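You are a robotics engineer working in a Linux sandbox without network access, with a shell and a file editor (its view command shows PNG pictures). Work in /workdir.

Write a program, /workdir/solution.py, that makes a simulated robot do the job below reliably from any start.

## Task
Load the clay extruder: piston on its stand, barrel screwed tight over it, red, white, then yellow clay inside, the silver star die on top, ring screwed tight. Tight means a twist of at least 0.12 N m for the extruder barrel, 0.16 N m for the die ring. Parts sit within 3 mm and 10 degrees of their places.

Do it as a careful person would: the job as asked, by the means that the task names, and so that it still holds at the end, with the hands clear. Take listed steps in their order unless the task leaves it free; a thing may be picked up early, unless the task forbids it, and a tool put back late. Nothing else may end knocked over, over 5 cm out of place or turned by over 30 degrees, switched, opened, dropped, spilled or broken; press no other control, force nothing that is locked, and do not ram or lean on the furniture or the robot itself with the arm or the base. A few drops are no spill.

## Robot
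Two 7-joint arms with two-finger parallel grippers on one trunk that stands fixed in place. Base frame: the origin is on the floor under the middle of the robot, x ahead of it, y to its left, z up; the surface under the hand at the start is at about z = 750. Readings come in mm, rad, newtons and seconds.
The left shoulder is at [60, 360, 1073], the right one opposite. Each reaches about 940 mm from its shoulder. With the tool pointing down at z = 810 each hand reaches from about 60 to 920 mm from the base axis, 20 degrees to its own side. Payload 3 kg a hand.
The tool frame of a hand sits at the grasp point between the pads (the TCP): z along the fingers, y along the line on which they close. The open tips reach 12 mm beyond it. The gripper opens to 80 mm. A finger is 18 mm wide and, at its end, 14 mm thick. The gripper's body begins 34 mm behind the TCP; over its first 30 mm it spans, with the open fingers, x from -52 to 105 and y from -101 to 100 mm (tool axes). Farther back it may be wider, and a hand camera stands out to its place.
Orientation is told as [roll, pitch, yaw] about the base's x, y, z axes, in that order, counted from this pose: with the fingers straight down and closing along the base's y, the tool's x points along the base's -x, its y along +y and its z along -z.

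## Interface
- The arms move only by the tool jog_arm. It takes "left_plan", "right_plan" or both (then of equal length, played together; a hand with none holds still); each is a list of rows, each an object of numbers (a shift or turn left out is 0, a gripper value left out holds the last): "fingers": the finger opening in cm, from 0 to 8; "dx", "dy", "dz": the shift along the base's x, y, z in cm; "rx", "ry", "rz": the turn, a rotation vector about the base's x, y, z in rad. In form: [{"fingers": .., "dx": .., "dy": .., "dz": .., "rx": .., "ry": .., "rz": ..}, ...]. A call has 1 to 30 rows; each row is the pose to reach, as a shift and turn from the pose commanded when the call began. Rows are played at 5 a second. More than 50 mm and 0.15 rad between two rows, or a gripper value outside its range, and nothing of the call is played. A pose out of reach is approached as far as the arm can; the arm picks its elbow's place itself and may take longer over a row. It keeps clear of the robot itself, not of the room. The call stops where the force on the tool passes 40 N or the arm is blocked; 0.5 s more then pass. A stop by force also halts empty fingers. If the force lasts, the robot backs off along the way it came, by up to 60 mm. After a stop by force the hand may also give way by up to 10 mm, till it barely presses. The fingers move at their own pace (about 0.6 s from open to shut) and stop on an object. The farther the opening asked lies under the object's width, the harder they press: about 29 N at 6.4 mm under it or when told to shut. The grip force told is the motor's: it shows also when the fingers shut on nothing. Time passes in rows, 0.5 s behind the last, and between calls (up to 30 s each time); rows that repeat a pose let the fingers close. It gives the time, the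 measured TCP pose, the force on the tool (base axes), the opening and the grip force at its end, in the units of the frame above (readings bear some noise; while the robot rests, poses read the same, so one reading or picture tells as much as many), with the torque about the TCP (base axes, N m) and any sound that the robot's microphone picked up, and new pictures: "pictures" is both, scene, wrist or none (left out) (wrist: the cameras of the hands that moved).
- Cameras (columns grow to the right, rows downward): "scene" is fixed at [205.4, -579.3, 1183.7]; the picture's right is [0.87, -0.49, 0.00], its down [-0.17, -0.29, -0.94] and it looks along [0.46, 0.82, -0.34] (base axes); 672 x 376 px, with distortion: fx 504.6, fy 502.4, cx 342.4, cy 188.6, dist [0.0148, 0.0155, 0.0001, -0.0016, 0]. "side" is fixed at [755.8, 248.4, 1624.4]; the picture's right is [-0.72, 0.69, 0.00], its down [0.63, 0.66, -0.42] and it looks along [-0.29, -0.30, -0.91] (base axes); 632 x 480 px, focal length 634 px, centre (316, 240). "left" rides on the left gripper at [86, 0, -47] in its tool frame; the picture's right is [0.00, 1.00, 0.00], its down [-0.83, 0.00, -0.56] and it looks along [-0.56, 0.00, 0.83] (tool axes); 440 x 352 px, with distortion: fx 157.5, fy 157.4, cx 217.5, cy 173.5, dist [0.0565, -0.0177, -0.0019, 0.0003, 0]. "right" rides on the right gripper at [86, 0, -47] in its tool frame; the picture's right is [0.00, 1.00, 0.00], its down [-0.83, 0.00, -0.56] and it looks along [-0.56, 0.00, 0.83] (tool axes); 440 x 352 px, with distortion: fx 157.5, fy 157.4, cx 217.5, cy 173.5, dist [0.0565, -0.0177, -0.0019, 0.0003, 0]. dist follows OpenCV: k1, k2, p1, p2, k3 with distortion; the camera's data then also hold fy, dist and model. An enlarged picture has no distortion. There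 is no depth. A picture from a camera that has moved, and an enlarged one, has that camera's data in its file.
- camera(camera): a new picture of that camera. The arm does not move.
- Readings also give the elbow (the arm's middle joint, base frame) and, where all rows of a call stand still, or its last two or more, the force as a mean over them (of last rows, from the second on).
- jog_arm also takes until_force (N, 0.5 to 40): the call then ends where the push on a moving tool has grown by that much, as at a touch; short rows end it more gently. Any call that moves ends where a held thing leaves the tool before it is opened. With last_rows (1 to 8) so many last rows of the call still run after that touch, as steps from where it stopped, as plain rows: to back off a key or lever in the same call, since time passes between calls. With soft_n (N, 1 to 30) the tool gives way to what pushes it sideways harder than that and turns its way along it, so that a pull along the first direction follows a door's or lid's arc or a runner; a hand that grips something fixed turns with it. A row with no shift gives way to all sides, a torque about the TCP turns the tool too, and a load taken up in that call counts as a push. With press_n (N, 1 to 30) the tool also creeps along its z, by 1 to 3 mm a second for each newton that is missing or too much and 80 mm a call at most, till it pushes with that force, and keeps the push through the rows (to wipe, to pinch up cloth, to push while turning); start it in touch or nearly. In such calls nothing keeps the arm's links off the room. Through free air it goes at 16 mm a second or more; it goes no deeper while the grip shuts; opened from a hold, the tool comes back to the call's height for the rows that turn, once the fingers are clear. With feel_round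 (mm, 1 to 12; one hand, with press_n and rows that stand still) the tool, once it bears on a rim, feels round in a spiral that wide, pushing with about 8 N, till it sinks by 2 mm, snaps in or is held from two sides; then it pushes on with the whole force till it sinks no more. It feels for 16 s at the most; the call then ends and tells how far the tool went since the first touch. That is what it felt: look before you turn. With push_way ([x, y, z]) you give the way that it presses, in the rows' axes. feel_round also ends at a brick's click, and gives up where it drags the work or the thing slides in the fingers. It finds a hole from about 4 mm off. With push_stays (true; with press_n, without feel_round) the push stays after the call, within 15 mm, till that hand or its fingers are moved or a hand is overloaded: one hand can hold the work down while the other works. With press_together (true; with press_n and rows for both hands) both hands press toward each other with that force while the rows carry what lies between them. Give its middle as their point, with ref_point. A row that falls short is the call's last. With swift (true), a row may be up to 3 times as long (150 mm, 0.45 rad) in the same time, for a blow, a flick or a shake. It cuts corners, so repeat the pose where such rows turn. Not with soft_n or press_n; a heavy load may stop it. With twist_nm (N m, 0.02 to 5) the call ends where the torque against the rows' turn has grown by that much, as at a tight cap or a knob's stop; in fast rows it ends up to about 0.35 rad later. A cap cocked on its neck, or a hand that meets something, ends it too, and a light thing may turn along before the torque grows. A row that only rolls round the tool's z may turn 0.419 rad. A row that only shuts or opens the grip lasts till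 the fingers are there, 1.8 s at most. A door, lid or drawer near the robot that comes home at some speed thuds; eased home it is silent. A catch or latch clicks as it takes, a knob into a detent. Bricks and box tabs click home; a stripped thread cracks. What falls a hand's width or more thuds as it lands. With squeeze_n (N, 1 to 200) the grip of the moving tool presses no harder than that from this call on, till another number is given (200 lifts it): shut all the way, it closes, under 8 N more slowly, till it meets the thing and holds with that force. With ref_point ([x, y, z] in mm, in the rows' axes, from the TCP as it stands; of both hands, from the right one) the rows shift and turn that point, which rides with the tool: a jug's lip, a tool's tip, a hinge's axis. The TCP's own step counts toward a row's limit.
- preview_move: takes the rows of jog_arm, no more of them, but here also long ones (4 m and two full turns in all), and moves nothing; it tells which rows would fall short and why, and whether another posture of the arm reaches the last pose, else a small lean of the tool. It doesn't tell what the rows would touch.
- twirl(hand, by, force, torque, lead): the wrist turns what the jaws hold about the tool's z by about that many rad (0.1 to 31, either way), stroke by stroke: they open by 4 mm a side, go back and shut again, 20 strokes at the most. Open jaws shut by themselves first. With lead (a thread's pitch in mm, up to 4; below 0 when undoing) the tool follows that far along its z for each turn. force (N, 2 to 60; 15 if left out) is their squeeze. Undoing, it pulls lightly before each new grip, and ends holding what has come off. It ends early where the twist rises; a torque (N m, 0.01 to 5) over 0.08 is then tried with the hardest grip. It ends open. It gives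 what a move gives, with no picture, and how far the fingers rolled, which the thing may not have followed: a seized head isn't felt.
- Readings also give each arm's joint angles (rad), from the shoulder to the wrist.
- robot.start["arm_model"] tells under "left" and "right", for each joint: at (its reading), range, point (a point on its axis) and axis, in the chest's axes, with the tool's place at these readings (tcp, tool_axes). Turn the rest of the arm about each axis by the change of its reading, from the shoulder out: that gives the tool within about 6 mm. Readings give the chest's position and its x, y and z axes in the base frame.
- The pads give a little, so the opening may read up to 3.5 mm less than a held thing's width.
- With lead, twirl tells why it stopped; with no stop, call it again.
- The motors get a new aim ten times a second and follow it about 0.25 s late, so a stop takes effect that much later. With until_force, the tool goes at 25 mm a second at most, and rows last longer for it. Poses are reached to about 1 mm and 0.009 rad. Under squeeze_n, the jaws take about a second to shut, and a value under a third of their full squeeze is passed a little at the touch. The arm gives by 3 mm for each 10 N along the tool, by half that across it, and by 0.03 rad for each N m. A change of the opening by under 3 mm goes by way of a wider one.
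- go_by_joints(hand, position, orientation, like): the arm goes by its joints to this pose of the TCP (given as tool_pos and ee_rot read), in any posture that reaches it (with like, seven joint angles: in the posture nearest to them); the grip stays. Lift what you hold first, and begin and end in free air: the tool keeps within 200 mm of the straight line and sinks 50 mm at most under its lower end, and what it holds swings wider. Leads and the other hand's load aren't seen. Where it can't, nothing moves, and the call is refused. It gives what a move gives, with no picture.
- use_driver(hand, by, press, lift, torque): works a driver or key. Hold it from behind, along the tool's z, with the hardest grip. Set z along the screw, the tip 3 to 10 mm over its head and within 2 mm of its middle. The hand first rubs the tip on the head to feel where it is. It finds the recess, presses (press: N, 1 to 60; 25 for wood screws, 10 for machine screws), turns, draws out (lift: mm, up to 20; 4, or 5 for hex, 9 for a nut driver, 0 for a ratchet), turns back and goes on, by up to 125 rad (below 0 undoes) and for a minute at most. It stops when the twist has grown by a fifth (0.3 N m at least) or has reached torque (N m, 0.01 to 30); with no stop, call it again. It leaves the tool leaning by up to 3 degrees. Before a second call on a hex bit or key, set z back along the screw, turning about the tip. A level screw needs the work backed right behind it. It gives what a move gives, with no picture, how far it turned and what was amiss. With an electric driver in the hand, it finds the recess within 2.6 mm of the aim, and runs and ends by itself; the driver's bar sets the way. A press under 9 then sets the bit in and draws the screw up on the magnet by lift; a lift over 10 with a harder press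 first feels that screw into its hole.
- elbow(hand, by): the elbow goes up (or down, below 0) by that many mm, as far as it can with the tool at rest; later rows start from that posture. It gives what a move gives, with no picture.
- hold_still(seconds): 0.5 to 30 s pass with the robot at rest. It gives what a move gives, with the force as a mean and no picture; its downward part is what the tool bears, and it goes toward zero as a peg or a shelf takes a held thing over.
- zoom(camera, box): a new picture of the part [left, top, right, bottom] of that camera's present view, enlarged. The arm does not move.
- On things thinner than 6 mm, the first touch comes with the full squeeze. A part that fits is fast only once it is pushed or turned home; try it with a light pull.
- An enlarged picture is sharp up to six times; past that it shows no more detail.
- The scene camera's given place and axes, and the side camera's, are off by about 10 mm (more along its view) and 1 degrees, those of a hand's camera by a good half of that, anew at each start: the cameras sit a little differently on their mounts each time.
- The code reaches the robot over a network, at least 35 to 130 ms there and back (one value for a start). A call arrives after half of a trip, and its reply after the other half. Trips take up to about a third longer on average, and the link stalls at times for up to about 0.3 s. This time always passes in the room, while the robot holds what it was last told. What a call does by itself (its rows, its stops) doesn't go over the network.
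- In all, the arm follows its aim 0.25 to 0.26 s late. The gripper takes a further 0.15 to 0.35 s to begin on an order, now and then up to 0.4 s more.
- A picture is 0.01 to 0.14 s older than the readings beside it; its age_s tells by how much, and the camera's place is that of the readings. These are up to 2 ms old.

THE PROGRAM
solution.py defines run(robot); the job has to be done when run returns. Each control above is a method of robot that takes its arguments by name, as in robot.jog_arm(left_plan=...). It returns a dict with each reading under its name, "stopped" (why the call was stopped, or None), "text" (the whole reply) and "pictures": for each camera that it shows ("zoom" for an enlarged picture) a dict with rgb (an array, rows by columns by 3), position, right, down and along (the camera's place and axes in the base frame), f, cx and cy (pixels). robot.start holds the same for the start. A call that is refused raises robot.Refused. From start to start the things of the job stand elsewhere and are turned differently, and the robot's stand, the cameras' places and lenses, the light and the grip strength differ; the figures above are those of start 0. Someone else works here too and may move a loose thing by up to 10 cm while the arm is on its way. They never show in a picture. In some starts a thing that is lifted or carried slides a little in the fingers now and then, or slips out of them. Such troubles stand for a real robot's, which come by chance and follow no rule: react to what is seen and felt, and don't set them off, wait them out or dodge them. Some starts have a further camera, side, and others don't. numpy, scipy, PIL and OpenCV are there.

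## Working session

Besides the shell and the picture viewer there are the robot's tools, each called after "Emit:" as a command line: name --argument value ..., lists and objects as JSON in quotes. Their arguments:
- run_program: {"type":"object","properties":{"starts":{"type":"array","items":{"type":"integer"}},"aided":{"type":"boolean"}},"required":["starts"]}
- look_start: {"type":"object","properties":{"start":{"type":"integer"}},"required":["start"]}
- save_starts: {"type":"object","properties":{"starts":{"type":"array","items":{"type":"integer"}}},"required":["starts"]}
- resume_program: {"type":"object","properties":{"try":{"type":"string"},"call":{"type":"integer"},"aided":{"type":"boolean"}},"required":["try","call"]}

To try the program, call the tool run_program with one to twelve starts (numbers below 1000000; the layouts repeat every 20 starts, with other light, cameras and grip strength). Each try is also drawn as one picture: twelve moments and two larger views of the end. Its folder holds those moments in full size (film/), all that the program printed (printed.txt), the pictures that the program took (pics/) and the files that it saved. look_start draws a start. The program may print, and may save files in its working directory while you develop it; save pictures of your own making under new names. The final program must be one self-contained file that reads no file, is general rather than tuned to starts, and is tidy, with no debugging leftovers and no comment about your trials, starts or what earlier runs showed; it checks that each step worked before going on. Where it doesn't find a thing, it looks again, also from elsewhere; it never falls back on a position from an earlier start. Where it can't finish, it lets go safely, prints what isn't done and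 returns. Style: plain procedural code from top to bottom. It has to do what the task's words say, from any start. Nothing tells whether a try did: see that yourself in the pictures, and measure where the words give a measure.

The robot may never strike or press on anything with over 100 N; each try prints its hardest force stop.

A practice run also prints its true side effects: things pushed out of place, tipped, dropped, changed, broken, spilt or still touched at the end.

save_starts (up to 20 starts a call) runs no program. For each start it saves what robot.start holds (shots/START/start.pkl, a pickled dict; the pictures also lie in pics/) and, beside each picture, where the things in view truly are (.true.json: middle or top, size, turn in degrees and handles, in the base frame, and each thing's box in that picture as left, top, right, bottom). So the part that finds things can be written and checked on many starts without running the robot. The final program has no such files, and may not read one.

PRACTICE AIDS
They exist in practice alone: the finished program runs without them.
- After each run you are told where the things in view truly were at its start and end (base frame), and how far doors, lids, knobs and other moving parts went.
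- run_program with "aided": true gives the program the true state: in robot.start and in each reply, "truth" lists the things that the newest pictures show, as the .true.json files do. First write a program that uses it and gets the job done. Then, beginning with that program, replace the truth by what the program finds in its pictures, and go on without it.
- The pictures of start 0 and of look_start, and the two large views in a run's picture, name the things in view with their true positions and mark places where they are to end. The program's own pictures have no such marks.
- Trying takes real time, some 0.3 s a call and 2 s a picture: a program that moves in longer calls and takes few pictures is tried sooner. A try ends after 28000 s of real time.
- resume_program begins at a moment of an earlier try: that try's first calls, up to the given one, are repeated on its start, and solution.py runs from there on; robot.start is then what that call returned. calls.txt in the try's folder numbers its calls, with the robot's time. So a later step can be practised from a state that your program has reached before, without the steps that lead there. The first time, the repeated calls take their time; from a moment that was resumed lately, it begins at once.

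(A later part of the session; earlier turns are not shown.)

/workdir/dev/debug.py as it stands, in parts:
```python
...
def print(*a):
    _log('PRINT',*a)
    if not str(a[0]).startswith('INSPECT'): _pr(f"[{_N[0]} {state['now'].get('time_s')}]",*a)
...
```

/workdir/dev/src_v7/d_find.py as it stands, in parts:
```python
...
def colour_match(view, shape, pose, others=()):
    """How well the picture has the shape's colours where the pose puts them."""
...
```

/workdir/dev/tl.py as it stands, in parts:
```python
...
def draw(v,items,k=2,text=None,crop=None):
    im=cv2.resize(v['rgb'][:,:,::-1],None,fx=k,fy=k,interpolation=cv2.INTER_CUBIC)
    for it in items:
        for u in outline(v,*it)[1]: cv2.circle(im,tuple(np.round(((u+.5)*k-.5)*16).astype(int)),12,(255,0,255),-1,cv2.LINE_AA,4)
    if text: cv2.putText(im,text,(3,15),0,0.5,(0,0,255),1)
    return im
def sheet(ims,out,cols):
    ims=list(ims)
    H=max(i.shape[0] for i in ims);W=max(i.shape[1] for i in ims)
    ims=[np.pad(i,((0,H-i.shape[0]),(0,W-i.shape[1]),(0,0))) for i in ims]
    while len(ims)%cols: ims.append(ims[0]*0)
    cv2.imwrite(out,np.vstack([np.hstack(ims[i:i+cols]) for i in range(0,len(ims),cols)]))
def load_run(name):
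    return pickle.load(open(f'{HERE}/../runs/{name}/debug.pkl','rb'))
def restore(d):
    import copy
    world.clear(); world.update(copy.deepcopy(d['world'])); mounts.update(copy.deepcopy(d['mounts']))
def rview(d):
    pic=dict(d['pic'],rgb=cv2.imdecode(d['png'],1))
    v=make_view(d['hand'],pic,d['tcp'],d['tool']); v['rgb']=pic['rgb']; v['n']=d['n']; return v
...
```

Emit:
run_program --starts '[207,208,209,210,211]' --aided true

```text
start 207: the program ran to its end; ended at 745 s after 354 calls; force stops 0; side effects: none; picture: runs/035_start207/film.png
truly, at the start (base frame, mm): piston middle [678.0, 191.0, 766.0], turned -101.0 degrees; clay slug middle [625.0, -22.0, 767.0], turned 25.0 degrees; clay slug middle [742.0, -72.0, 767.0], turned -111.0 degrees; clay slug middle [696.0, -142.0, 767.0], turned 35.0 degrees; star die middle [628.0, 66.0, 770.0], turned 162.0 degrees; extruder barrel middle [660.0, -82.0, 798.0], turned 36.0 degrees; die ring middle [619.0, 188.0, 766.0], turned 25.0 degrees; square die middle [635.0, -148.0, 770.0], turned -90.0 degrees; scale power key middle [781.0, -324.0, 772.0], slid to -0.0 (shut 0.0, open 2.0); extruder stand middle [705.0, 20.0, 809.0], turned -90.0 degrees; clay work board middle [670.0, 20.0, 754.0], turned -90.0 degrees; notebook middle [615.0, 385.0, 756.0], turned 7.0 degrees; scale tare key middle [778.0, -418.0, 772.0], slid to -0.0 (shut 0.0, open 2.0)
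truly, at the end (base frame, mm): piston middle [688.0, 45.0, 778.0], turned -38.0 degrees; clay slug middle [625.0, -22.0, 767.0], turned 25.0 degrees; clay slug middle [742.0, -72.0, 767.0], turned -111.0 degrees; clay slug middle [696.0, -142.0, 767.0], turned 35.0 degrees; star die middle [628.0, 66.0, 770.0], turned 162.0 degrees; extruder barrel middle [660.0, -82.0, 798.0], turned 36.0 degrees; die ring middle [619.0, 188.0, 766.0], turned 25.0 degrees; notebook middle [615.0, 385.0, 756.0], turned 7.0 degrees; scale tare key middle [778.0, -418.0, 772.0], slid to -0.0 (shut 0.0, open 2.0); scale power key middle [781.0, -324.0, 772.0], slid to -0.0 (shut 0.0, open 2.0); square die middle [635.0, -148.0, 770.0], turned -90.0 degrees; unbaked clay toadstool middle [850.0, 400.0, 782.0], turned -70.0 degrees; digital scale middle [848.0, -373.0, 762.0], turned -92.0 degrees; baking tile middle [850.0, 400.0, 753.0], turned -87.0 degrees; catalyst bottle cap middle [900.0, -545.0, 854.0], turned -105.0 degrees
truly, parts that move: scale power key slides from 0 (shut) to 2 (open) mm: -0 at the start, -0 to -0 on the way, -0 at the end; scale tare key slides from 0 (shut) to 2 (open) mm: -0 at the start, -0 to -0 on the way, -0 at the end; top pedestal drawer slides from 0 (shut) to 455 (open) mm: 0 at the start, 0 to 0 on the way, 0 at the end
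[45 81.3] DROP piston from 18 r 37
[46 85.1] Setback with the piston: the fingers are 0.3 mm apart
[67 117.3] Setback with the piston: there is no room for the hand at the piston
[88 163.2] Setback with the piston: there is no room for the hand at the piston
[108 206.3] Setback with the piston: there is no room for the hand at the piston
[128 248.9] Setback with the piston: there is no room for the hand at the piston
[149 294.9] Setback with the piston: there is no room for the hand at the piston
[169 338.6] Setback with the piston: there is no room for the hand at the piston
[189 381.6] Setback with the piston: there is no room for the hand at the piston
[210 426.8] Setback with the piston: there is no room for the hand at the piston
[230 471.4] Setback with the piston: there is no room for the hand at the piston
[250 513.0] Setback with the piston: there is no room for the hand at the piston
[271 557.5] Setback with the piston: there is no room for the hand at the piston
[291 598.6] Setback with the piston: there is no room for the hand at the piston
[311 641.3] Setback with the piston: there is no room for the hand at the piston
[333 687.1] Setback with the piston: there is no room for the hand at the piston
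[353 730.5] Setback with the piston: there is no room for the hand at the piston
[353 730.5] Not done: piston, barrel, red clay, white clay, yellow clay, star die, ring (the piston could not be fitted).

start 208: the program ran to its end; ended at 879 s after 438 calls; force stops 1, the hardest at 40 N; side effects: none; picture: runs/035_start208/film.png
truly, at the start (base frame, mm): piston middle [593.0, 76.0, 766.0], turned -132.0 degrees; clay slug middle [725.0, -135.0, 767.0], turned -90.0 degrees; clay slug middle [624.0, -86.0, 767.0], turned 104.0 degrees; clay slug middle [595.0, -219.0, 767.0], turned -59.0 degrees; star die middle [742.0, -189.0, 770.0], turned 144.0 degrees; extruder barrel middle [729.0, 95.0, 798.0], turned -22.0 degrees; die ring middle [607.0, -19.0, 766.0], turned -155.0 degrees; notebook middle [615.0, 335.0, 756.0], turned 7.0 degrees; extruder stand middle [705.0, -30.0, 809.0], turned -90.0 degrees; clay work board middle [670.0, -30.0, 754.0], turned -90.0 degrees; microfibre cloth middle [865.0, 168.0, 761.0], its own corners [[789.0, 251.0, 753.0], [785.0, 241.0, 759.0], [773.0, 236.0, 762.0], [795.0, 252.0, 770.0]], 27% lying open; square die middle [635.0, -198.0, 770.0], turned -90.0 degrees; unbaked clay toadstool middle [850.0, 350.0, 782.0], turned -70.0 degrees; baking tile middle [850.0, 350.0, 753.0], turned -87.0 degrees
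truly, at the end (base frame, mm): piston middle [700.0, -31.0, 859.0], turned -119.0 degrees; clay slug middle [745.0, -74.0, 781.0], turned 70.0 degrees; clay slug middle [624.0, -86.0, 767.0], turned 104.0 degrees; clay slug middle [595.0, -219.0, 767.0], turned -59.0 degrees; star die middle [742.0, -190.0, 770.0], turned 144.0 degrees; extruder barrel middle [700.0, -31.0, 884.0], turned -23.0 degrees; die ring middle [607.0, -19.0, 766.0], turned -155.0 degrees; notebook middle [615.0, 335.0, 756.0], turned 7.0 degrees; square die middle [635.0, -198.0, 770.0], turned -90.0 degrees; scale power key middle [781.0, -374.0, 772.0], slid to -0.0 (shut 0.0, open 2.0); scale tare key middle [778.0, -468.0, 772.0], slid to -0.0 (shut 0.0, open 2.0); unbaked clay toadstool middle [850.0, 350.0, 782.0], turned -70.0 degrees; digital scale middle [848.0, -423.0, 762.0], turned -92.0 degrees; baking tile middle [850.0, 350.0, 753.0], turned -87.0 degrees
truly, parts that move: top pedestal drawer slides from 0 (shut) to 455 (open) mm: 0 at the start, 0 to 0 on the way, 0 at the end; scale power key slides from 0 (shut) to 2 (open) mm: -0 at the start, -0 to -0 on the way, -0 at the end; scale tare key slides from 0 (shut) to 2 (open) mm: -0 at the start, -0 to -0 on the way, -0 at the end
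[108 209.8] DROP red clay from 84 r 36
[109 214.2] Setback with the red clay: the fingers are 0.0 mm apart
[132 256.8] Setback with the red clay: the arm fell short
[156 304.9] Setback with the red clay: stopped in row 4 (left hand): the force on the tool passed its limit at 40 N (the readings are from after the stop); the commanded pose is now the measured one
[157 306.0] Setback with the red clay: the arm fell short
[180 355.1] Setback with the red clay: the arm fell short
[204 404.3] Setback with the red clay: the arm fell short
[227 450.7] Setback with the red clay: the arm fell short
[250 497.4] Setback with the red clay: the arm fell short
[274 545.0] Setback with the red clay: the arm fell short
[297 591.5] Setback with the red clay: the arm fell short
[320 637.9] Setback with the red clay: the arm fell short
[344 686.5] Setback with the red clay: the arm fell short
[367 732.8] Setback with the red clay: the arm fell short
[390 779.3] Setback with the red clay: the arm fell short
[414 827.9] Setback with the red clay: the arm fell short
[437 874.8] Setback with the red clay: the arm fell short
[437 874.8] Not done: red clay, white clay, yellow clay, star die, ring (the red clay could not be fitted).

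start 209: the program ran to its end; ended at 872 s after 419 calls; force stops 0; side effects: none; picture: runs/035_start209/film.png
truly, at the start (base frame, mm): piston middle [685.0, -162.0, 766.0], turned -71.0 degrees; clay slug middle [729.0, 141.0, 767.0], turned -3.0 degrees; clay slug middle [683.0, -110.0, 767.0], turned -87.0 degrees; clay slug middle [598.0, -10.0, 767.0], turned 124.0 degrees; star die middle [630.0, -95.0, 770.0], turned 35.0 degrees; extruder barrel middle [602.0, 53.0, 798.0], turned 20.0 degrees; die ring middle [618.0, 200.0, 766.0], turned -115.0 degrees; extruder stand middle [705.0, 20.0, 809.0], turned -90.0 degrees; clay work board middle [670.0, 20.0, 754.0], turned -90.0 degrees; square die middle [635.0, -148.0, 770.0], turned -90.0 degrees; notebook middle [615.0, 385.0, 756.0], turned 7.0 degrees; scale power key middle [781.0, -324.0, 772.0], slid to -0.0 (shut 0.0, open 2.0); microfibre cloth middle [865.0, 218.0, 761.0], its own corners [[789.0, 301.0, 753.0], [785.0, 291.0, 759.0], [773.0, 286.0, 762.0], [795.0, 302.0, 770.0]], 27% lying open; scale tare key middle [778.0, -418.0, 772.0], slid to -0.0 (shut 0.0, open 2.0); digital scale middle [848.0, -373.0, 762.0], turned -92.0 degrees; unbaked clay toadstool middle [850.0, 400.0, 782.0], turned -70.0 degrees
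truly, at the end (base frame, mm): piston middle [681.0, -12.0, 778.0], turned -133.0 degrees; clay slug middle [729.0, 141.0, 767.0], turned -3.0 degrees; clay slug middle [683.0, -110.0, 767.0], turned -87.0 degrees; clay slug middle [598.0, -10.0, 767.0], turned 124.0 degrees; star die middle [630.0, -95.0, 770.0], turned 35.0 degrees; extruder barrel middle [602.0, 53.0, 798.0], turned 20.0 degrees; die ring middle [618.0, 200.0, 766.0], turned -115.0 degrees; notebook middle [615.0, 385.0, 756.0], turned 7.0 degrees; scale tare key middle [778.0, -418.0, 772.0], slid to -0.0 (shut 0.0, open 2.0); scale power key middle [781.0, -324.0, 772.0], slid to -0.0 (shut 0.0, open 2.0); square die middle [635.0, -148.0, 770.0], turned -90.0 degrees; unbaked clay toadstool middle [850.0, 400.0, 782.0], turned -70.0 degrees; digital scale middle [848.0, -373.0, 762.0], turned -92.0 degrees; baking tile middle [850.0, 400.0, 753.0], turned -87.0 degrees
truly, parts that move: scale power key slides from 0 (shut) to 2 (open) mm: -0 at the start, -0 to -0 on the way, -0 at the end; scale tare key slides from 0 (shut) to 2 (open) mm: -0 at the start, -0 to -0 on the way, -0 at the end; top pedestal drawer slides from 0 (shut) to 455 (open) mm: 0 at the start, 0 to 0 on the way, 0 at the end
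[46 82.0] DROP piston from 12 r 43
[47 85.7] Setback with the piston: the fingers are 0.0 mm apart
[75 144.7] Setback with the piston: the piston is not as it was seen
[99 196.4] Setback with the piston: the piston is not as it was seen
[123 246.7] Setback with the piston: the piston is not as it was seen
[147 297.9] Setback with the piston: the piston is not as it was seen
[173 353.2] Setback with the piston: the piston is not as it was seen
[197 403.7] Setback with the piston: the piston is not as it was seen
[221 453.7] Setback with the piston: the piston is not as it was seen
[246 508.8] Setback with the piston: the piston is not as it was seen
[271 560.3] Setback with the piston: the piston is not as it was seen
[295 610.7] Setback with the piston: the piston is not as it was seen
[320 663.8] Setback with the piston: the piston is not as it was seen
[344 712.9] Setback with the piston: the piston is not as it was seen
[368 763.2] Setback with the piston: the piston is not as it was seen
[394 818.5] Setback with the piston: the piston is not as it was seen
[418 866.9] Setback with the piston: the piston is not as it was seen
[418 866.9] Not done: piston, barrel, red clay, white clay, yellow clay, star die, ring (the piston could not be fitted).

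start 210: the program ran to its end; ended at 916 s after 422 calls; force stops 0; side effects: none; picture: runs/035_start210/film.png
truly, at the start (base frame, mm): piston middle [612.0, 28.0, 766.0], turned 115.0 degrees; clay slug middle [600.0, 88.0, 767.0], turned -79.0 degrees; clay slug middle [664.0, -93.0, 767.0], turned -172.0 degrees; clay slug middle [604.0, -16.0, 767.0], turned 17.0 degrees; star die middle [700.0, -148.0, 770.0], turned -90.0 degrees; extruder barrel middle [665.0, 132.0, 798.0], turned 93.0 degrees; die ring middle [609.0, 195.0, 766.0], turned 97.0 degrees; notebook middle [615.0, 385.0, 756.0], turned 7.0 degrees; square die middle [635.0, -148.0, 770.0], turned -90.0 degrees; unbaked clay toadstool middle [850.0, 400.0, 782.0], turned -70.0 degrees; microfibre cloth middle [865.0, 218.0, 761.0], its own corners [[789.0, 301.0, 753.0], [785.0, 291.0, 759.0], [773.0, 286.0, 762.0], [795.0, 302.0, 770.0]], 27% lying open; extruder stand middle [705.0, 20.0, 809.0], turned -90.0 degrees; baking tile middle [850.0, 400.0, 753.0], turned -87.0 degrees; clay work board middle [670.0, 20.0, 754.0], turned -90.0 degrees; scale power key middle [781.0, -324.0, 772.0], slid to -0.0 (shut 0.0, open 2.0); scale tare key middle [778.0, -418.0, 772.0], slid to -0.0 (shut 0.0, open 2.0)
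truly, at the end (base frame, mm): piston middle [686.0, -14.0, 778.0], turned 169.0 degrees; clay slug middle [600.0, 88.0, 767.0], turned -79.0 degrees; clay slug middle [664.0, -93.0, 767.0], turned -172.0 degrees; clay slug middle [604.0, -16.0, 767.0], turned 17.0 degrees; star die middle [700.0, -148.0, 770.0], turned -90.0 degrees; extruder barrel middle [665.0, 132.0, 798.0], turned 93.0 degrees; die ring middle [609.0, 195.0, 766.0], turned 97.0 degrees; notebook middle [615.0, 385.0, 756.0], turned 7.0 degrees; scale tare key middle [778.0, -418.0, 772.0], slid to -0.0 (shut 0.0, open 2.0); scale power key middle [781.0, -324.0, 772.0], slid to -0.0 (shut 0.0, open 2.0); square die middle [635.0, -148.0, 770.0], turned -90.0 degrees; unbaked clay toadstool middle [850.0, 400.0, 782.0], turned -70.0 degrees; digital scale middle [848.0, -373.0, 762.0], turned -92.0 degrees; baking tile middle [850.0, 400.0, 753.0], turned -87.0 degrees
truly, parts that move: scale power key slides from 0 (shut) to 2 (open) mm: -0 at the start, -0 to -0 on the way, -0 at the end; scale tare key slides from 0 (shut) to 2 (open) mm: -0 at the start, -0 to -0 on the way, -0 at the end; top pedestal drawer slides from 0 (shut) to 455 (open) mm: 0 at the start, 0 to 0 on the way, 0 at the end
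[37 65.2] Setback with the piston: the piston is not as it was seen
[64 120.6] Setback with the piston: the fingers meet something on their way to the piston
[91 181.2] Setback with the piston: the fingers meet something on their way to the piston
[115 236.3] Setback with the piston: the piston is not as it was seen
[148 311.8] DROP piston from 12 r 42
[149 315.8] Setback with the piston: the fingers are 0.2 mm apart
[175 375.5] Setback with the piston: the piston is not as it was seen
[200 430.4] Setback with the piston: the piston is not as it was seen
[225 486.6] Setback with the piston: the piston is not as it was seen
[249 538.6] Setback with the piston: the piston is not as it was seen
[273 591.3] Setback with the piston: the piston is not as it was seen
[299 646.3] Setback with the piston: the piston is not as it was seen
[323 698.4] Setback with the piston: the piston is not as it was seen
[347 751.6] Setback with the piston: the piston is not as it was seen
[372 805.9] Setback with the piston: the piston is not as it was seen
[397 858.9] Setback with the piston: the piston is not as it was seen
[421 909.9] Setback with the piston: the piston is not as it was seen
[421 909.9] Not done: piston, barrel, red clay, white clay, yellow clay, star die, ring (the piston could not be fitted).

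start 211: the program ran to its end; ended at 761 s after 443 calls; force stops 0; side effects: none; picture: runs/035_start211/film.png
truly, at the start (base frame, mm): piston middle [620.0, 75.0, 766.0], turned -90.0 degrees; clay slug middle [598.0, -119.0, 767.0], turned -127.0 degrees; clay slug middle [610.0, -67.0, 767.0], turned -132.0 degrees; clay slug middle [709.0, -211.0, 767.0], turned -45.0 degrees; star die middle [618.0, 6.0, 770.0], turned -166.0 degrees; extruder barrel middle [733.0, 76.0, 798.0], turned 46.0 degrees; die ring middle [625.0, 119.0, 766.0], turned -2.0 degrees; square die middle [635.0, -198.0, 770.0], turned -90.0 degrees; extruder stand middle [705.0, -30.0, 809.0], turned -90.0 degrees; clay work board middle [670.0, -30.0, 754.0], turned -90.0 degrees; notebook middle [615.0, 335.0, 756.0], turned 7.0 degrees; scale power key middle [781.0, -374.0, 772.0], slid to -0.0 (shut 0.0, open 2.0); unbaked clay toadstool middle [850.0, 350.0, 782.0], turned -70.0 degrees; baking tile middle [850.0, 350.0, 753.0], turned -87.0 degrees; microfibre cloth middle [865.0, 168.0, 761.0], its own corners [[789.0, 251.0, 753.0], [785.0, 241.0, 759.0], [773.0, 236.0, 762.0], [795.0, 252.0, 770.0]], 27% lying open; scale tare key middle [778.0, -467.0, 772.0], slid to -0.0 (shut 0.0, open 2.0)
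truly, at the end (base frame, mm): piston middle [700.0, -30.0, 859.0], turned 86.0 degrees; clay slug middle [692.0, -49.0, 781.0], turned 170.0 degrees; clay slug middle [610.0, -67.0, 767.0], turned -132.0 degrees; clay slug middle [709.0, -211.0, 767.0], turned -45.0 degrees; star die middle [618.0, 6.0, 770.0], turned -166.0 degrees; extruder barrel middle [700.0, -30.0, 884.0], turned 46.0 degrees; die ring middle [625.0, 119.0, 766.0], turned -2.0 degrees; notebook middle [615.0, 335.0, 756.0], turned 7.0 degrees; square die middle [635.0, -198.0, 770.0], turned -90.0 degrees; scale power key middle [781.0, -374.0, 772.0], slid to -0.0 (shut 0.0, open 2.0); scale tare key middle [778.0, -467.0, 772.0], slid to -0.0 (shut 0.0, open 2.0); unbaked clay toadstool middle [850.0, 350.0, 782.0], turned -70.0 degrees; digital scale middle [849.0, -423.0, 762.0], turned -92.0 degrees; baking tile middle [850.0, 350.0, 753.0], turned -87.0 degrees
truly, parts that move: scale power key slides from 0 (shut) to 2 (open) mm: -0 at the start, -0 to -0 on the way, -0 at the end; scale tare key slides from 0 (shut) to 2 (open) mm: -0 at the start, -0 to -0 on the way, -0 at the end; top pedestal drawer slides from 0 (shut) to 455 (open) mm: 0 at the start, 0 to 0 on the way, 0 at the end
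[38 64.0] Setback with the piston: the piston is not as it was seen
[135 261.6] DROP red clay from 78 r 43
[136 264.6] Setback with the red clay: the fingers are 0.5 mm apart
[157 293.3] Setback with the red clay: there is no room for the hand at the red clay
[177 325.5] Setback with the red clay: there is no room for the hand at the red clay
[198 359.4] Setback with the red clay: there is no room for the hand at the red clay
[218 391.4] Setback with the red clay: there is no room for the hand at the red clay
[238 423.6] Setback with the red clay: there is no room for the hand at the red clay
[259 459.4] Setback with the red clay: there is no room for the hand at the red clay
[279 491.2] Setback with the red clay: there is no room for the hand at the red clay
[299 523.3] Setback with the red clay: there is no room for the hand at the red clay
[320 557.1] Setback with the red clay: there is no room for the hand at the red clay
[340 589.1] Setback with the red clay: there is no room for the hand at the red clay
[360 621.2] Setback with the red clay: there is no room for the hand at the red clay
[381 655.7] Setback with the red clay: there is no room for the hand at the red clay
[401 687.3] Setback with the red clay: there is no room for the hand at the red clay
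[421 720.1] Setback with the red clay: there is no room for the hand at the red clay
[442 753.5] Setback with the red clay: there is no room for the hand at the red clay
[442 753.5] Not done: red clay, white clay, yellow clay, star die, ring (the red clay could not be fitted).
```

```bash
cd /workdir/dev; f(){ grep -E "PLAN|STUDY|PRINT|identify|stopped|measure_closely|^[0-9]+ [0-9.]+ pick" ../runs/035_start$1/log.txt | sed 's/ j \[[^]]*\]//; s/ M \[[^]]*\]//; s/; the commanded.*//' | cut -c1-230 | sed -n "$2"; }; echo 210; f 210 1,34p
```

```text
210
     identify {'piston': ([611.7, 28.3, 759.8], 1.0), 'barrel': ([666.3, 130.5, 759.8], 1.0), 'red clay': ([599.8, 88.1, 759.8], 1.0), 'white clay': ([663.2, -92.9, 759.8], 1.0), 'yellow clay': ([603.7, -15.6, 759.8], 1.0), 'star 
     PLAN piston left {'yaw': -2.64, 'skew': 0.0, 'shift': 0.0, 'pitch': 0.0, 'waist': 7.0, 'width': 21.8, 'span': 21.8, 'opening': 31.8} tilt 0.0 cpu 0.8
     fit [37] recognise<measure_closely<pick at [617.23  20.24 758.98] d [ 5.53 -8.04 -0.83] tilt [-0.  0.] q 0.14
     fit [37] recognise<measure_closely<pick at [623.15  25.31 759.81] d [11.45 -2.97  0.  ] tilt [-0.  0.] q 0.11
     fit [37] recognise<measure_closely<pick at [618.37  21.31 773.81] d [ 6.67 -6.97  0.  ] tilt [-0. -0.] q 0.14
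PRINT Setback with the piston: the piston is not as it was seen
     identify {'piston': ([633.7, 4.4, 759.8], 1.0), 'barrel': ([666.5, 131.2, 759.8], 1.0), 'red clay': ([601.6, 86.9, 759.8], 1.0), 'white clay': ([665.2, -94.0, 759.8], 1.0), 'yellow clay': ([604.2, -16.2, 759.8], 1.0), 'star d
     STUDY piston [634.   4. 760.] -> (array([632.3,   5.5, 767.1]), array([ 0., -0.,  1.]))
     identify {'barrel': ([666.5, 131.2, 759.8], 1.0), 'red clay': ([601.6, 86.9, 759.8], 1.0), 'white clay': ([665.2, -94.0, 759.8], 1.0), 'yellow clay': ([604.2, -16.2, 759.8], 1.0), 'star die': ([701.7, -149.3, 759.8], 1.0), 'r
     PLAN piston right {'yaw': 0.84, 'skew': 0.0, 'shift': 0.0, 'pitch': 0.0, 'waist': 7.0, 'width': 21.8, 'span': 21.8, 'opening': 31.8} tilt 0.0 cpu 1.2
     fit [63] recognise<measure_closely<pick at [632.77   5.38 759.68] d [ 0.47 -0.08 -0.41] tilt [-0. -0.] q 0.91
     fit [63] recognise<measure_closely<pick at [631.98   4.6  760.09] d [-0.33 -0.86  0.  ] tilt [-0. -0.] q 0.54
     fit [63] recognise<measure_closely<pick at [632.62   5.17 774.09] d [ 0.31 -0.28  0.  ] tilt [-0. -0.] q 0.62
64 120.6 pick R 7  {'until_force': 6} pos [632.7, 5.7, 783.0] rot [-0.002, 0.0, 0.836] F [1.1, 0.2, 0.3] w 32.1 0.2 stopped in row 6 (right hand): the force on the tool changed by as much as was asked
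PRINT Setback with the piston: the fingers meet something on their way to the piston
     identify {'piston': ([633.7, 4.0, 759.8], 1.0), 'barrel': ([666.5, 130.8, 759.8], 1.0), 'red clay': ([601.6, 86.5, 759.8], 1.0), 'white clay': ([664.9, -94.1, 759.8], 1.0), 'yellow clay': ([604.2, -16.2, 759.8], 1.0), 'star d
     STUDY piston [634.   4. 760.] -> (array([632.4,   5. , 766.7]), array([0., 0., 1.]))
     identify {'barrel': ([666.5, 130.8, 759.8], 1.0), 'red clay': ([601.6, 86.5, 759.8], 1.0), 'white clay': ([664.9, -94.1, 759.8], 1.0), 'yellow clay': ([604.2, -16.2, 759.8], 1.0), 'star die': ([701.6, -149.4, 759.8], 1.0), 'r
     PLAN piston left {'yaw': 0.85, 'skew': 0.0, 'shift': 0.0, 'pitch': 0.0, 'waist': 7.0, 'width': 21.8, 'span': 21.8, 'opening': 31.8} tilt 0.0 cpu 1.2
     fit [90] recognise<measure_closely<pick at [632.74   5.7  759.63] d [ 0.32  0.7  -0.07] tilt [0. 0.] q 0.91
     fit [90] recognise<measure_closely<pick at [631.27   3.83 759.7 ] d [-1.15 -1.17  0.  ] tilt [ 0. -0.] q 0.54
     fit [90] recognise<measure_closely<pick at [632.78   5.72 773.7 ] d [0.36 0.72 0.  ] tilt [-0. -0.] q 0.6
91 181.2 pick L 7  {'until_force': 6} pos [633.2, 5.7, 783.3] rot [-0.004, 0.0, 0.848] F [-0.3, 0.3, 0.4] w 31.5 0.1 stopped in row 7 (left hand): the force on the tool changed by as much as was asked
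PRINT Setback with the piston: the fingers meet something on their way to the piston
     identify {'piston': ([633.8, 4.6, 759.8], 1.0), 'barrel': ([666.7, 131.0, 759.8], 1.0), 'red clay': ([601.9, 87.0, 759.8], 1.0), 'white clay': ([664.4, -93.9, 759.8], 1.0), 'yellow clay': ([604.6, -16.5, 759.8], 1.0), 'star d
     STUDY piston [634.   5. 760.] -> (array([632.5,   5.3, 767.6]), array([-0., -0.,  1.]))
     identify {'barrel': ([666.7, 131.0, 759.8], 1.0), 'red clay': ([601.9, 87.0, 759.8], 1.0), 'white clay': ([664.4, -93.9, 759.8], 1.0), 'yellow clay': ([604.6, -16.5, 759.8], 1.0), 'star die': ([701.7, -148.6, 759.8], 1.0), 'r
     PLAN piston left {'yaw': 0.25, 'skew': 0.0, 'shift': 0.0, 'pitch': -0.42, 'waist': 7.0, 'width': 21.8, 'span': 21.8, 'opening': 31.8} tilt 0.0 cpu 1.1
     fit [115] recognise<measure_closely<pick at [632.07   5.13 760.06] d [-0.43 -0.2  -0.52] tilt [-0. -0.] q 0.75
     fit [115] recognise<measure_closely<pick at [629.1    4.26 760.59] d [-3.39 -1.07 -0.  ] tilt [-0. -0.] q 0.44
     fit [115] recognise<measure_closely<pick at [631.54   4.95 774.59] d [-0.95 -0.38  0.  ] tilt [0. 0.] q 0.46
PRINT Setback with the piston: the piston is not as it was seen
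     identify {'piston': ([633.3, 5.0, 759.8], 1.0), 'barrel': ([666.1, 131.4, 759.8], 1.0), 'red clay': ([601.2, 87.2, 759.8], 1.0), 'white clay': ([664.9, -93.6, 759.8], 1.0), 'yellow clay': ([604.1, -16.3, 759.8], 1.0), 'star d
     STUDY piston [633.   5. 760.] -> (array([632.6,   5.3, 767.6]), array([-0., -0.,  1.]))
```

```bash
cd /workdir/dev; f(){ grep -E "PLAN|STUDY|stopped|measure_closely|^[0-9]+ [0-9.]+ (pick|approach|travel<approach|travel<set_down|set_down)" ../runs/035_start$1/log.txt | sed 's/ M \[[^]]*\]//; s/; the commanded.*//; s/recognise<measure_closely<pick/mc/' | awk -v a=$2 '/^[0-9]/{n=$1} n>=a' | cut -c1-220 | head -$3; }; echo 209; f 209 46 9; echo 208; f 208 109 16; python3 - <<'E'
from tl import *
ims=[]
for run,lo in (('035_start209',46),('035_start210',100),('035_start210',149),('035_start208',109),('035_start207',46),('035_start211',136)):
    D=load_run(run)
    ds=[d for d in D['views'] if d['n']>lo and 'look_at<measure' in d['where']][:1] if run[-3:] in('209','210') else [d for d in D['views'] if d['n']>lo and 'study' in d['where']][:1]
    for d in ds:
        restore(d); v=rview(d); ims.append(draw(v,[],1,run[-3:]+' '+str(d['n'])))
        for w,shape,p,others,q,m in d['fits'][:3]:
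            if 'measure' in w: print(run,d['n'],round(q,2),round(colour_match(v,shape,p,others),2),[round(colour_match(v,dict(shape,paint=[x]),p,others),2) for x in shape['paint']])
sheet(ims,'/workdir/view/v.png',3)
E
```

```text
209
71 140.5 travel<approach<pick L 22 3.18  pos [680.9, -12.0, 909.7] rot [0.002, 0.595, -1.937] F [-0.06, 0.19, 0.03] w 32.2 0.0 j [0.6, 0.9, 0.1, 1.2, -0.6, 1.3, -1.0] 
73 142.2 approach<pick L 5   pos [680.6, -12.1, 860.2] rot [0.002, 0.595, -1.937] F [0.1, 0.3, 0.7] w 32.2 0.1 j [0.6, 0.9, 0.1, 1.2, -0.6, 1.3, -1.0] 
74 144.7 approach<pick L 10  {'until_force': 6} pos [681.0, -11.9, 814.6] rot [0.002, 0.595, -1.937] F [0.1, -0.7, -0.8] w 32.2 0.0 j [0.6, 1.0, 0.0, 1.2, -0.7, 1.2, -1.0] 
     fit [75] mc at [680.94 -12.71 771.29] d [ 0.37 -0.79 -1.08] tilt [-0.  0.] q 0.56
     fit [75] mc at [681.12 -11.98 772.37] d [ 0.54 -0.06  0.  ] tilt [-0.  0.] q 0.54
     fit [75] mc at [681.19 -12.36 786.37] d [ 0.62 -0.44 -0.  ] tilt [0. 0.] q 0.56
     STUDY piston [688.  -8. 760.] -> (array([680.7, -11.8, 779.1]), array([ 0., -0.,  1.]))
     PLAN piston left {'yaw': -1.84, 'skew': 0.0, 'shift': 0.0, 'pitch': 0.6, 'waist': 7.0, 'width': 21.8, 'span': 21.8, 'opening': 31.8} tilt 0.0 cpu 0.9
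96 192.3 travel<approach<pick L 22 3.18  pos [680.9, -11.8, 910.5] rot [-0.002, 0.602, -1.836] F [0.26, 0.25, 0.19] w 31.9 0.1 j [0.7, 0.9, -0.1, 1.1, -0.5, 1.4, -1.0] 
208
132 256.8 travel<approach<pick L 20 2.6  pos [739.5, -62.9, 962.4] rot [0.0, 0.002, -1.829] F [-1.1, 0.0, 0.0] w 26.2 0.1 j [0.5, 1.2, 0.3, 0.5, -0.2, 1.5, -1.2]  left hand out of reach, approached as far as the arm can:
     STUDY red clay [753. -73. 759.] -> (array([745. , -73.9, 781. ]), array([ 0.94, -0.34, -0.  ]))
     PLAN red clay left {'yaw': -1.92, 'skew': 0.0, 'shift': 0.0, 'pitch': 0.4, 'waist': 8.0, 'width': 16.0, 'span': 16.0, 'opening': 26.0} tilt 1.57 cpu 0.1
155 303.4 travel<approach<pick L 20 2.6  pos [738.4, -66.7, 962.9] rot [0.003, 0.0, -1.873] F [0.7, -0.5, 0.2] w 26.2 0.1 j [0.5, 1.2, 0.2, 0.4, -0.2, 1.5, -1.3]  left hand out of reach, approached as far as the arm can:
156 304.9 approach<pick L 7   pos [740.6, -70.8, 888.4] rot [-0.005, 0.001, -1.871] F [-1.9, -0.1, 2.5] w 26.2 0.1 j [0.5, 1.3, 0.1, 0.5, -0.1, 1.4, -1.3] stopped in row 4 (left hand): the force on the tool passed its li
PRINT Setback with the red clay: stopped in row 4 (left hand): the force on the tool passed its limit at 40 N (the readings are from after the stop)
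     STUDY red clay [753. -72. 759.] -> (array([745.2, -74.3, 782.4]), array([-0.95,  0.3 ,  0.13]))
     PLAN red clay left {'yaw': -1.88, 'skew': 0.0, 'shift': 0.0, 'pitch': 0.4, 'waist': 8.0, 'width': 16.0, 'span': 16.0, 'opening': 26.0} tilt 1.44 cpu 0.1
180 355.1 travel<approach<pick L 20 2.6  pos [738.1, -65.0, 962.1] rot [-0.002, 0.003, -1.832] F [0.4, -0.1, 0.3] w 26.2 0.1 j [0.6, 1.2, 0.0, 0.5, -0.0, 1.5, -1.3]  left hand out of reach, approached as far as the arm c
     STUDY red clay [753. -72. 759.] -> (array([745.3, -74. , 782. ]), array([-0.95,  0.3 ,  0.11]))
     PLAN red clay left {'yaw': -1.88, 'skew': 0.0, 'shift': 0.0, 'pitch': 0.4, 'waist': 8.0, 'width': 16.0, 'span': 16.0, 'opening': 26.0} tilt 1.46 cpu 0.1
204 404.3 travel<approach<pick L 20 2.6  pos [738.6, -65.3, 960.4] rot [-0.002, -0.004, -1.843] F [-0.9, 0.5, 0.5] w 26.2 0.0 j [0.6, 1.2, 0.0, 0.5, -0.0, 1.5, -1.3]  left hand out of reach, approached as far as the arm 
     STUDY red clay [753. -72. 759.] -> (array([745.7, -74. , 781.3]), array([-0.95,  0.29,  0.12]))
     PLAN red clay left {'yaw': -1.87, 'skew': 0.0, 'shift': 0.0, 'pitch': 0.4, 'waist': 8.0, 'width': 16.0, 'span': 16.0, 'opening': 26.0} tilt 1.45 cpu 0.1
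227 450.7 travel<approach<pick L 20 2.6  pos [739.3, -64.4, 962.3] rot [-0.002, -0.004, -1.827] F [-0.2, -0.7, -0.4] w 26.2 0.0 j [0.6, 1.2, -0.0, 0.5, 0.0, 1.5, -1.3]  left hand out of reach, approached as far as the ar
     STUDY red clay [753. -72. 759.] -> (array([745.3, -74.1, 781.9]), array([-0.95,  0.3 ,  0.12]))
035_start209 75 0.56 0.5 [1.0, 0.0, 0.0, 0.0]
035_start209 75 0.54 0.5 [1.0, 0.0]
035_start209 75 0.56 0.33 [0.0, 0.0, 1.0, 0.0]
035_start210 115 0.75 0.59 [0.18, 1.0, 0.0, 0.0]
035_start210 115 0.44 0.06 [0.11, 0.0]
035_start210 115 0.46 0.39 [0.0, 1.0, 0.16, 0.0]
035_start210 175 0.6 0.0 [0.0, 0.0, 0.0, 0.0]
035_start210 175 0.78 0.0 [0.0, 0.0]
035_start210 175 0.72 0.05 [0.0, 0.0, 0.15, 0.0]
```

View /workdir/view/v.png

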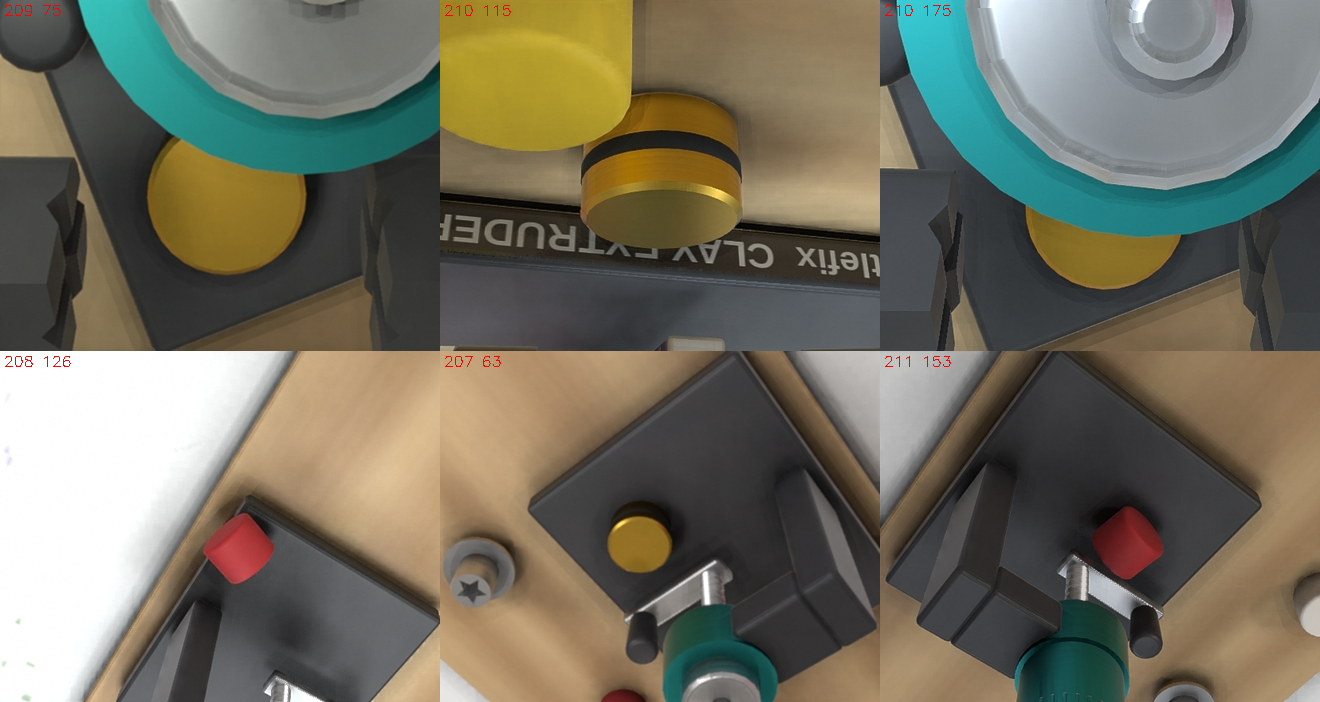

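```bash
cd /workdir; ls; ls dev dev/src; wc -l dev/src/*; cat dev/build.sh
```

```text
__pycache__
dev
pics
runs
shots
solution.py
start0
view
dev:
base.py
build.sh
corr0.pkl
corr_avg.pkl
corr_camrot.pkl
corr_tcp.pkl
debug.py
ed.py
ex.sh
fit0.py
lg.sh
multi.py
resume.py
sheet.py
src
src_v1
src_v2
src_v3
src_v4
src_v5
src_v6
src_v7
stats.py
t1.py
t10.py
t11.py
t12.py
t13.py
t14.py
t15.py
t16.py
t17.py
t18.py
t19.py
t2.py
t20.py
t21.py
t22.py
t23.py
t24.py
t25.py
t26.py
t27.py
t28.py
t29.py
t3.py
t4.py
t5.py
t6.py
t7.py
t8.py
t9.py
tl.py
w.py
x.py
y.py
z.py
z2.py

dev/src:
a_head.py
b_move.py
c_fit.py
d_find.py
e_work.py
   70 dev/src/a_head.py
  159 dev/src/b_move.py
  174 dev/src/c_fit.py
  297 dev/src/d_find.py
  553 dev/src/e_work.py
 1253 total
#!/bin/bash
cd /workdir/dev
if [ "$1" = clean ]; then cat src/*.py > ../solution.py; else cat src/*.py debug.py $1 > ../solution.py; fi
python3 -m py_compile ../solution.py && wc -l ../solution.py
```

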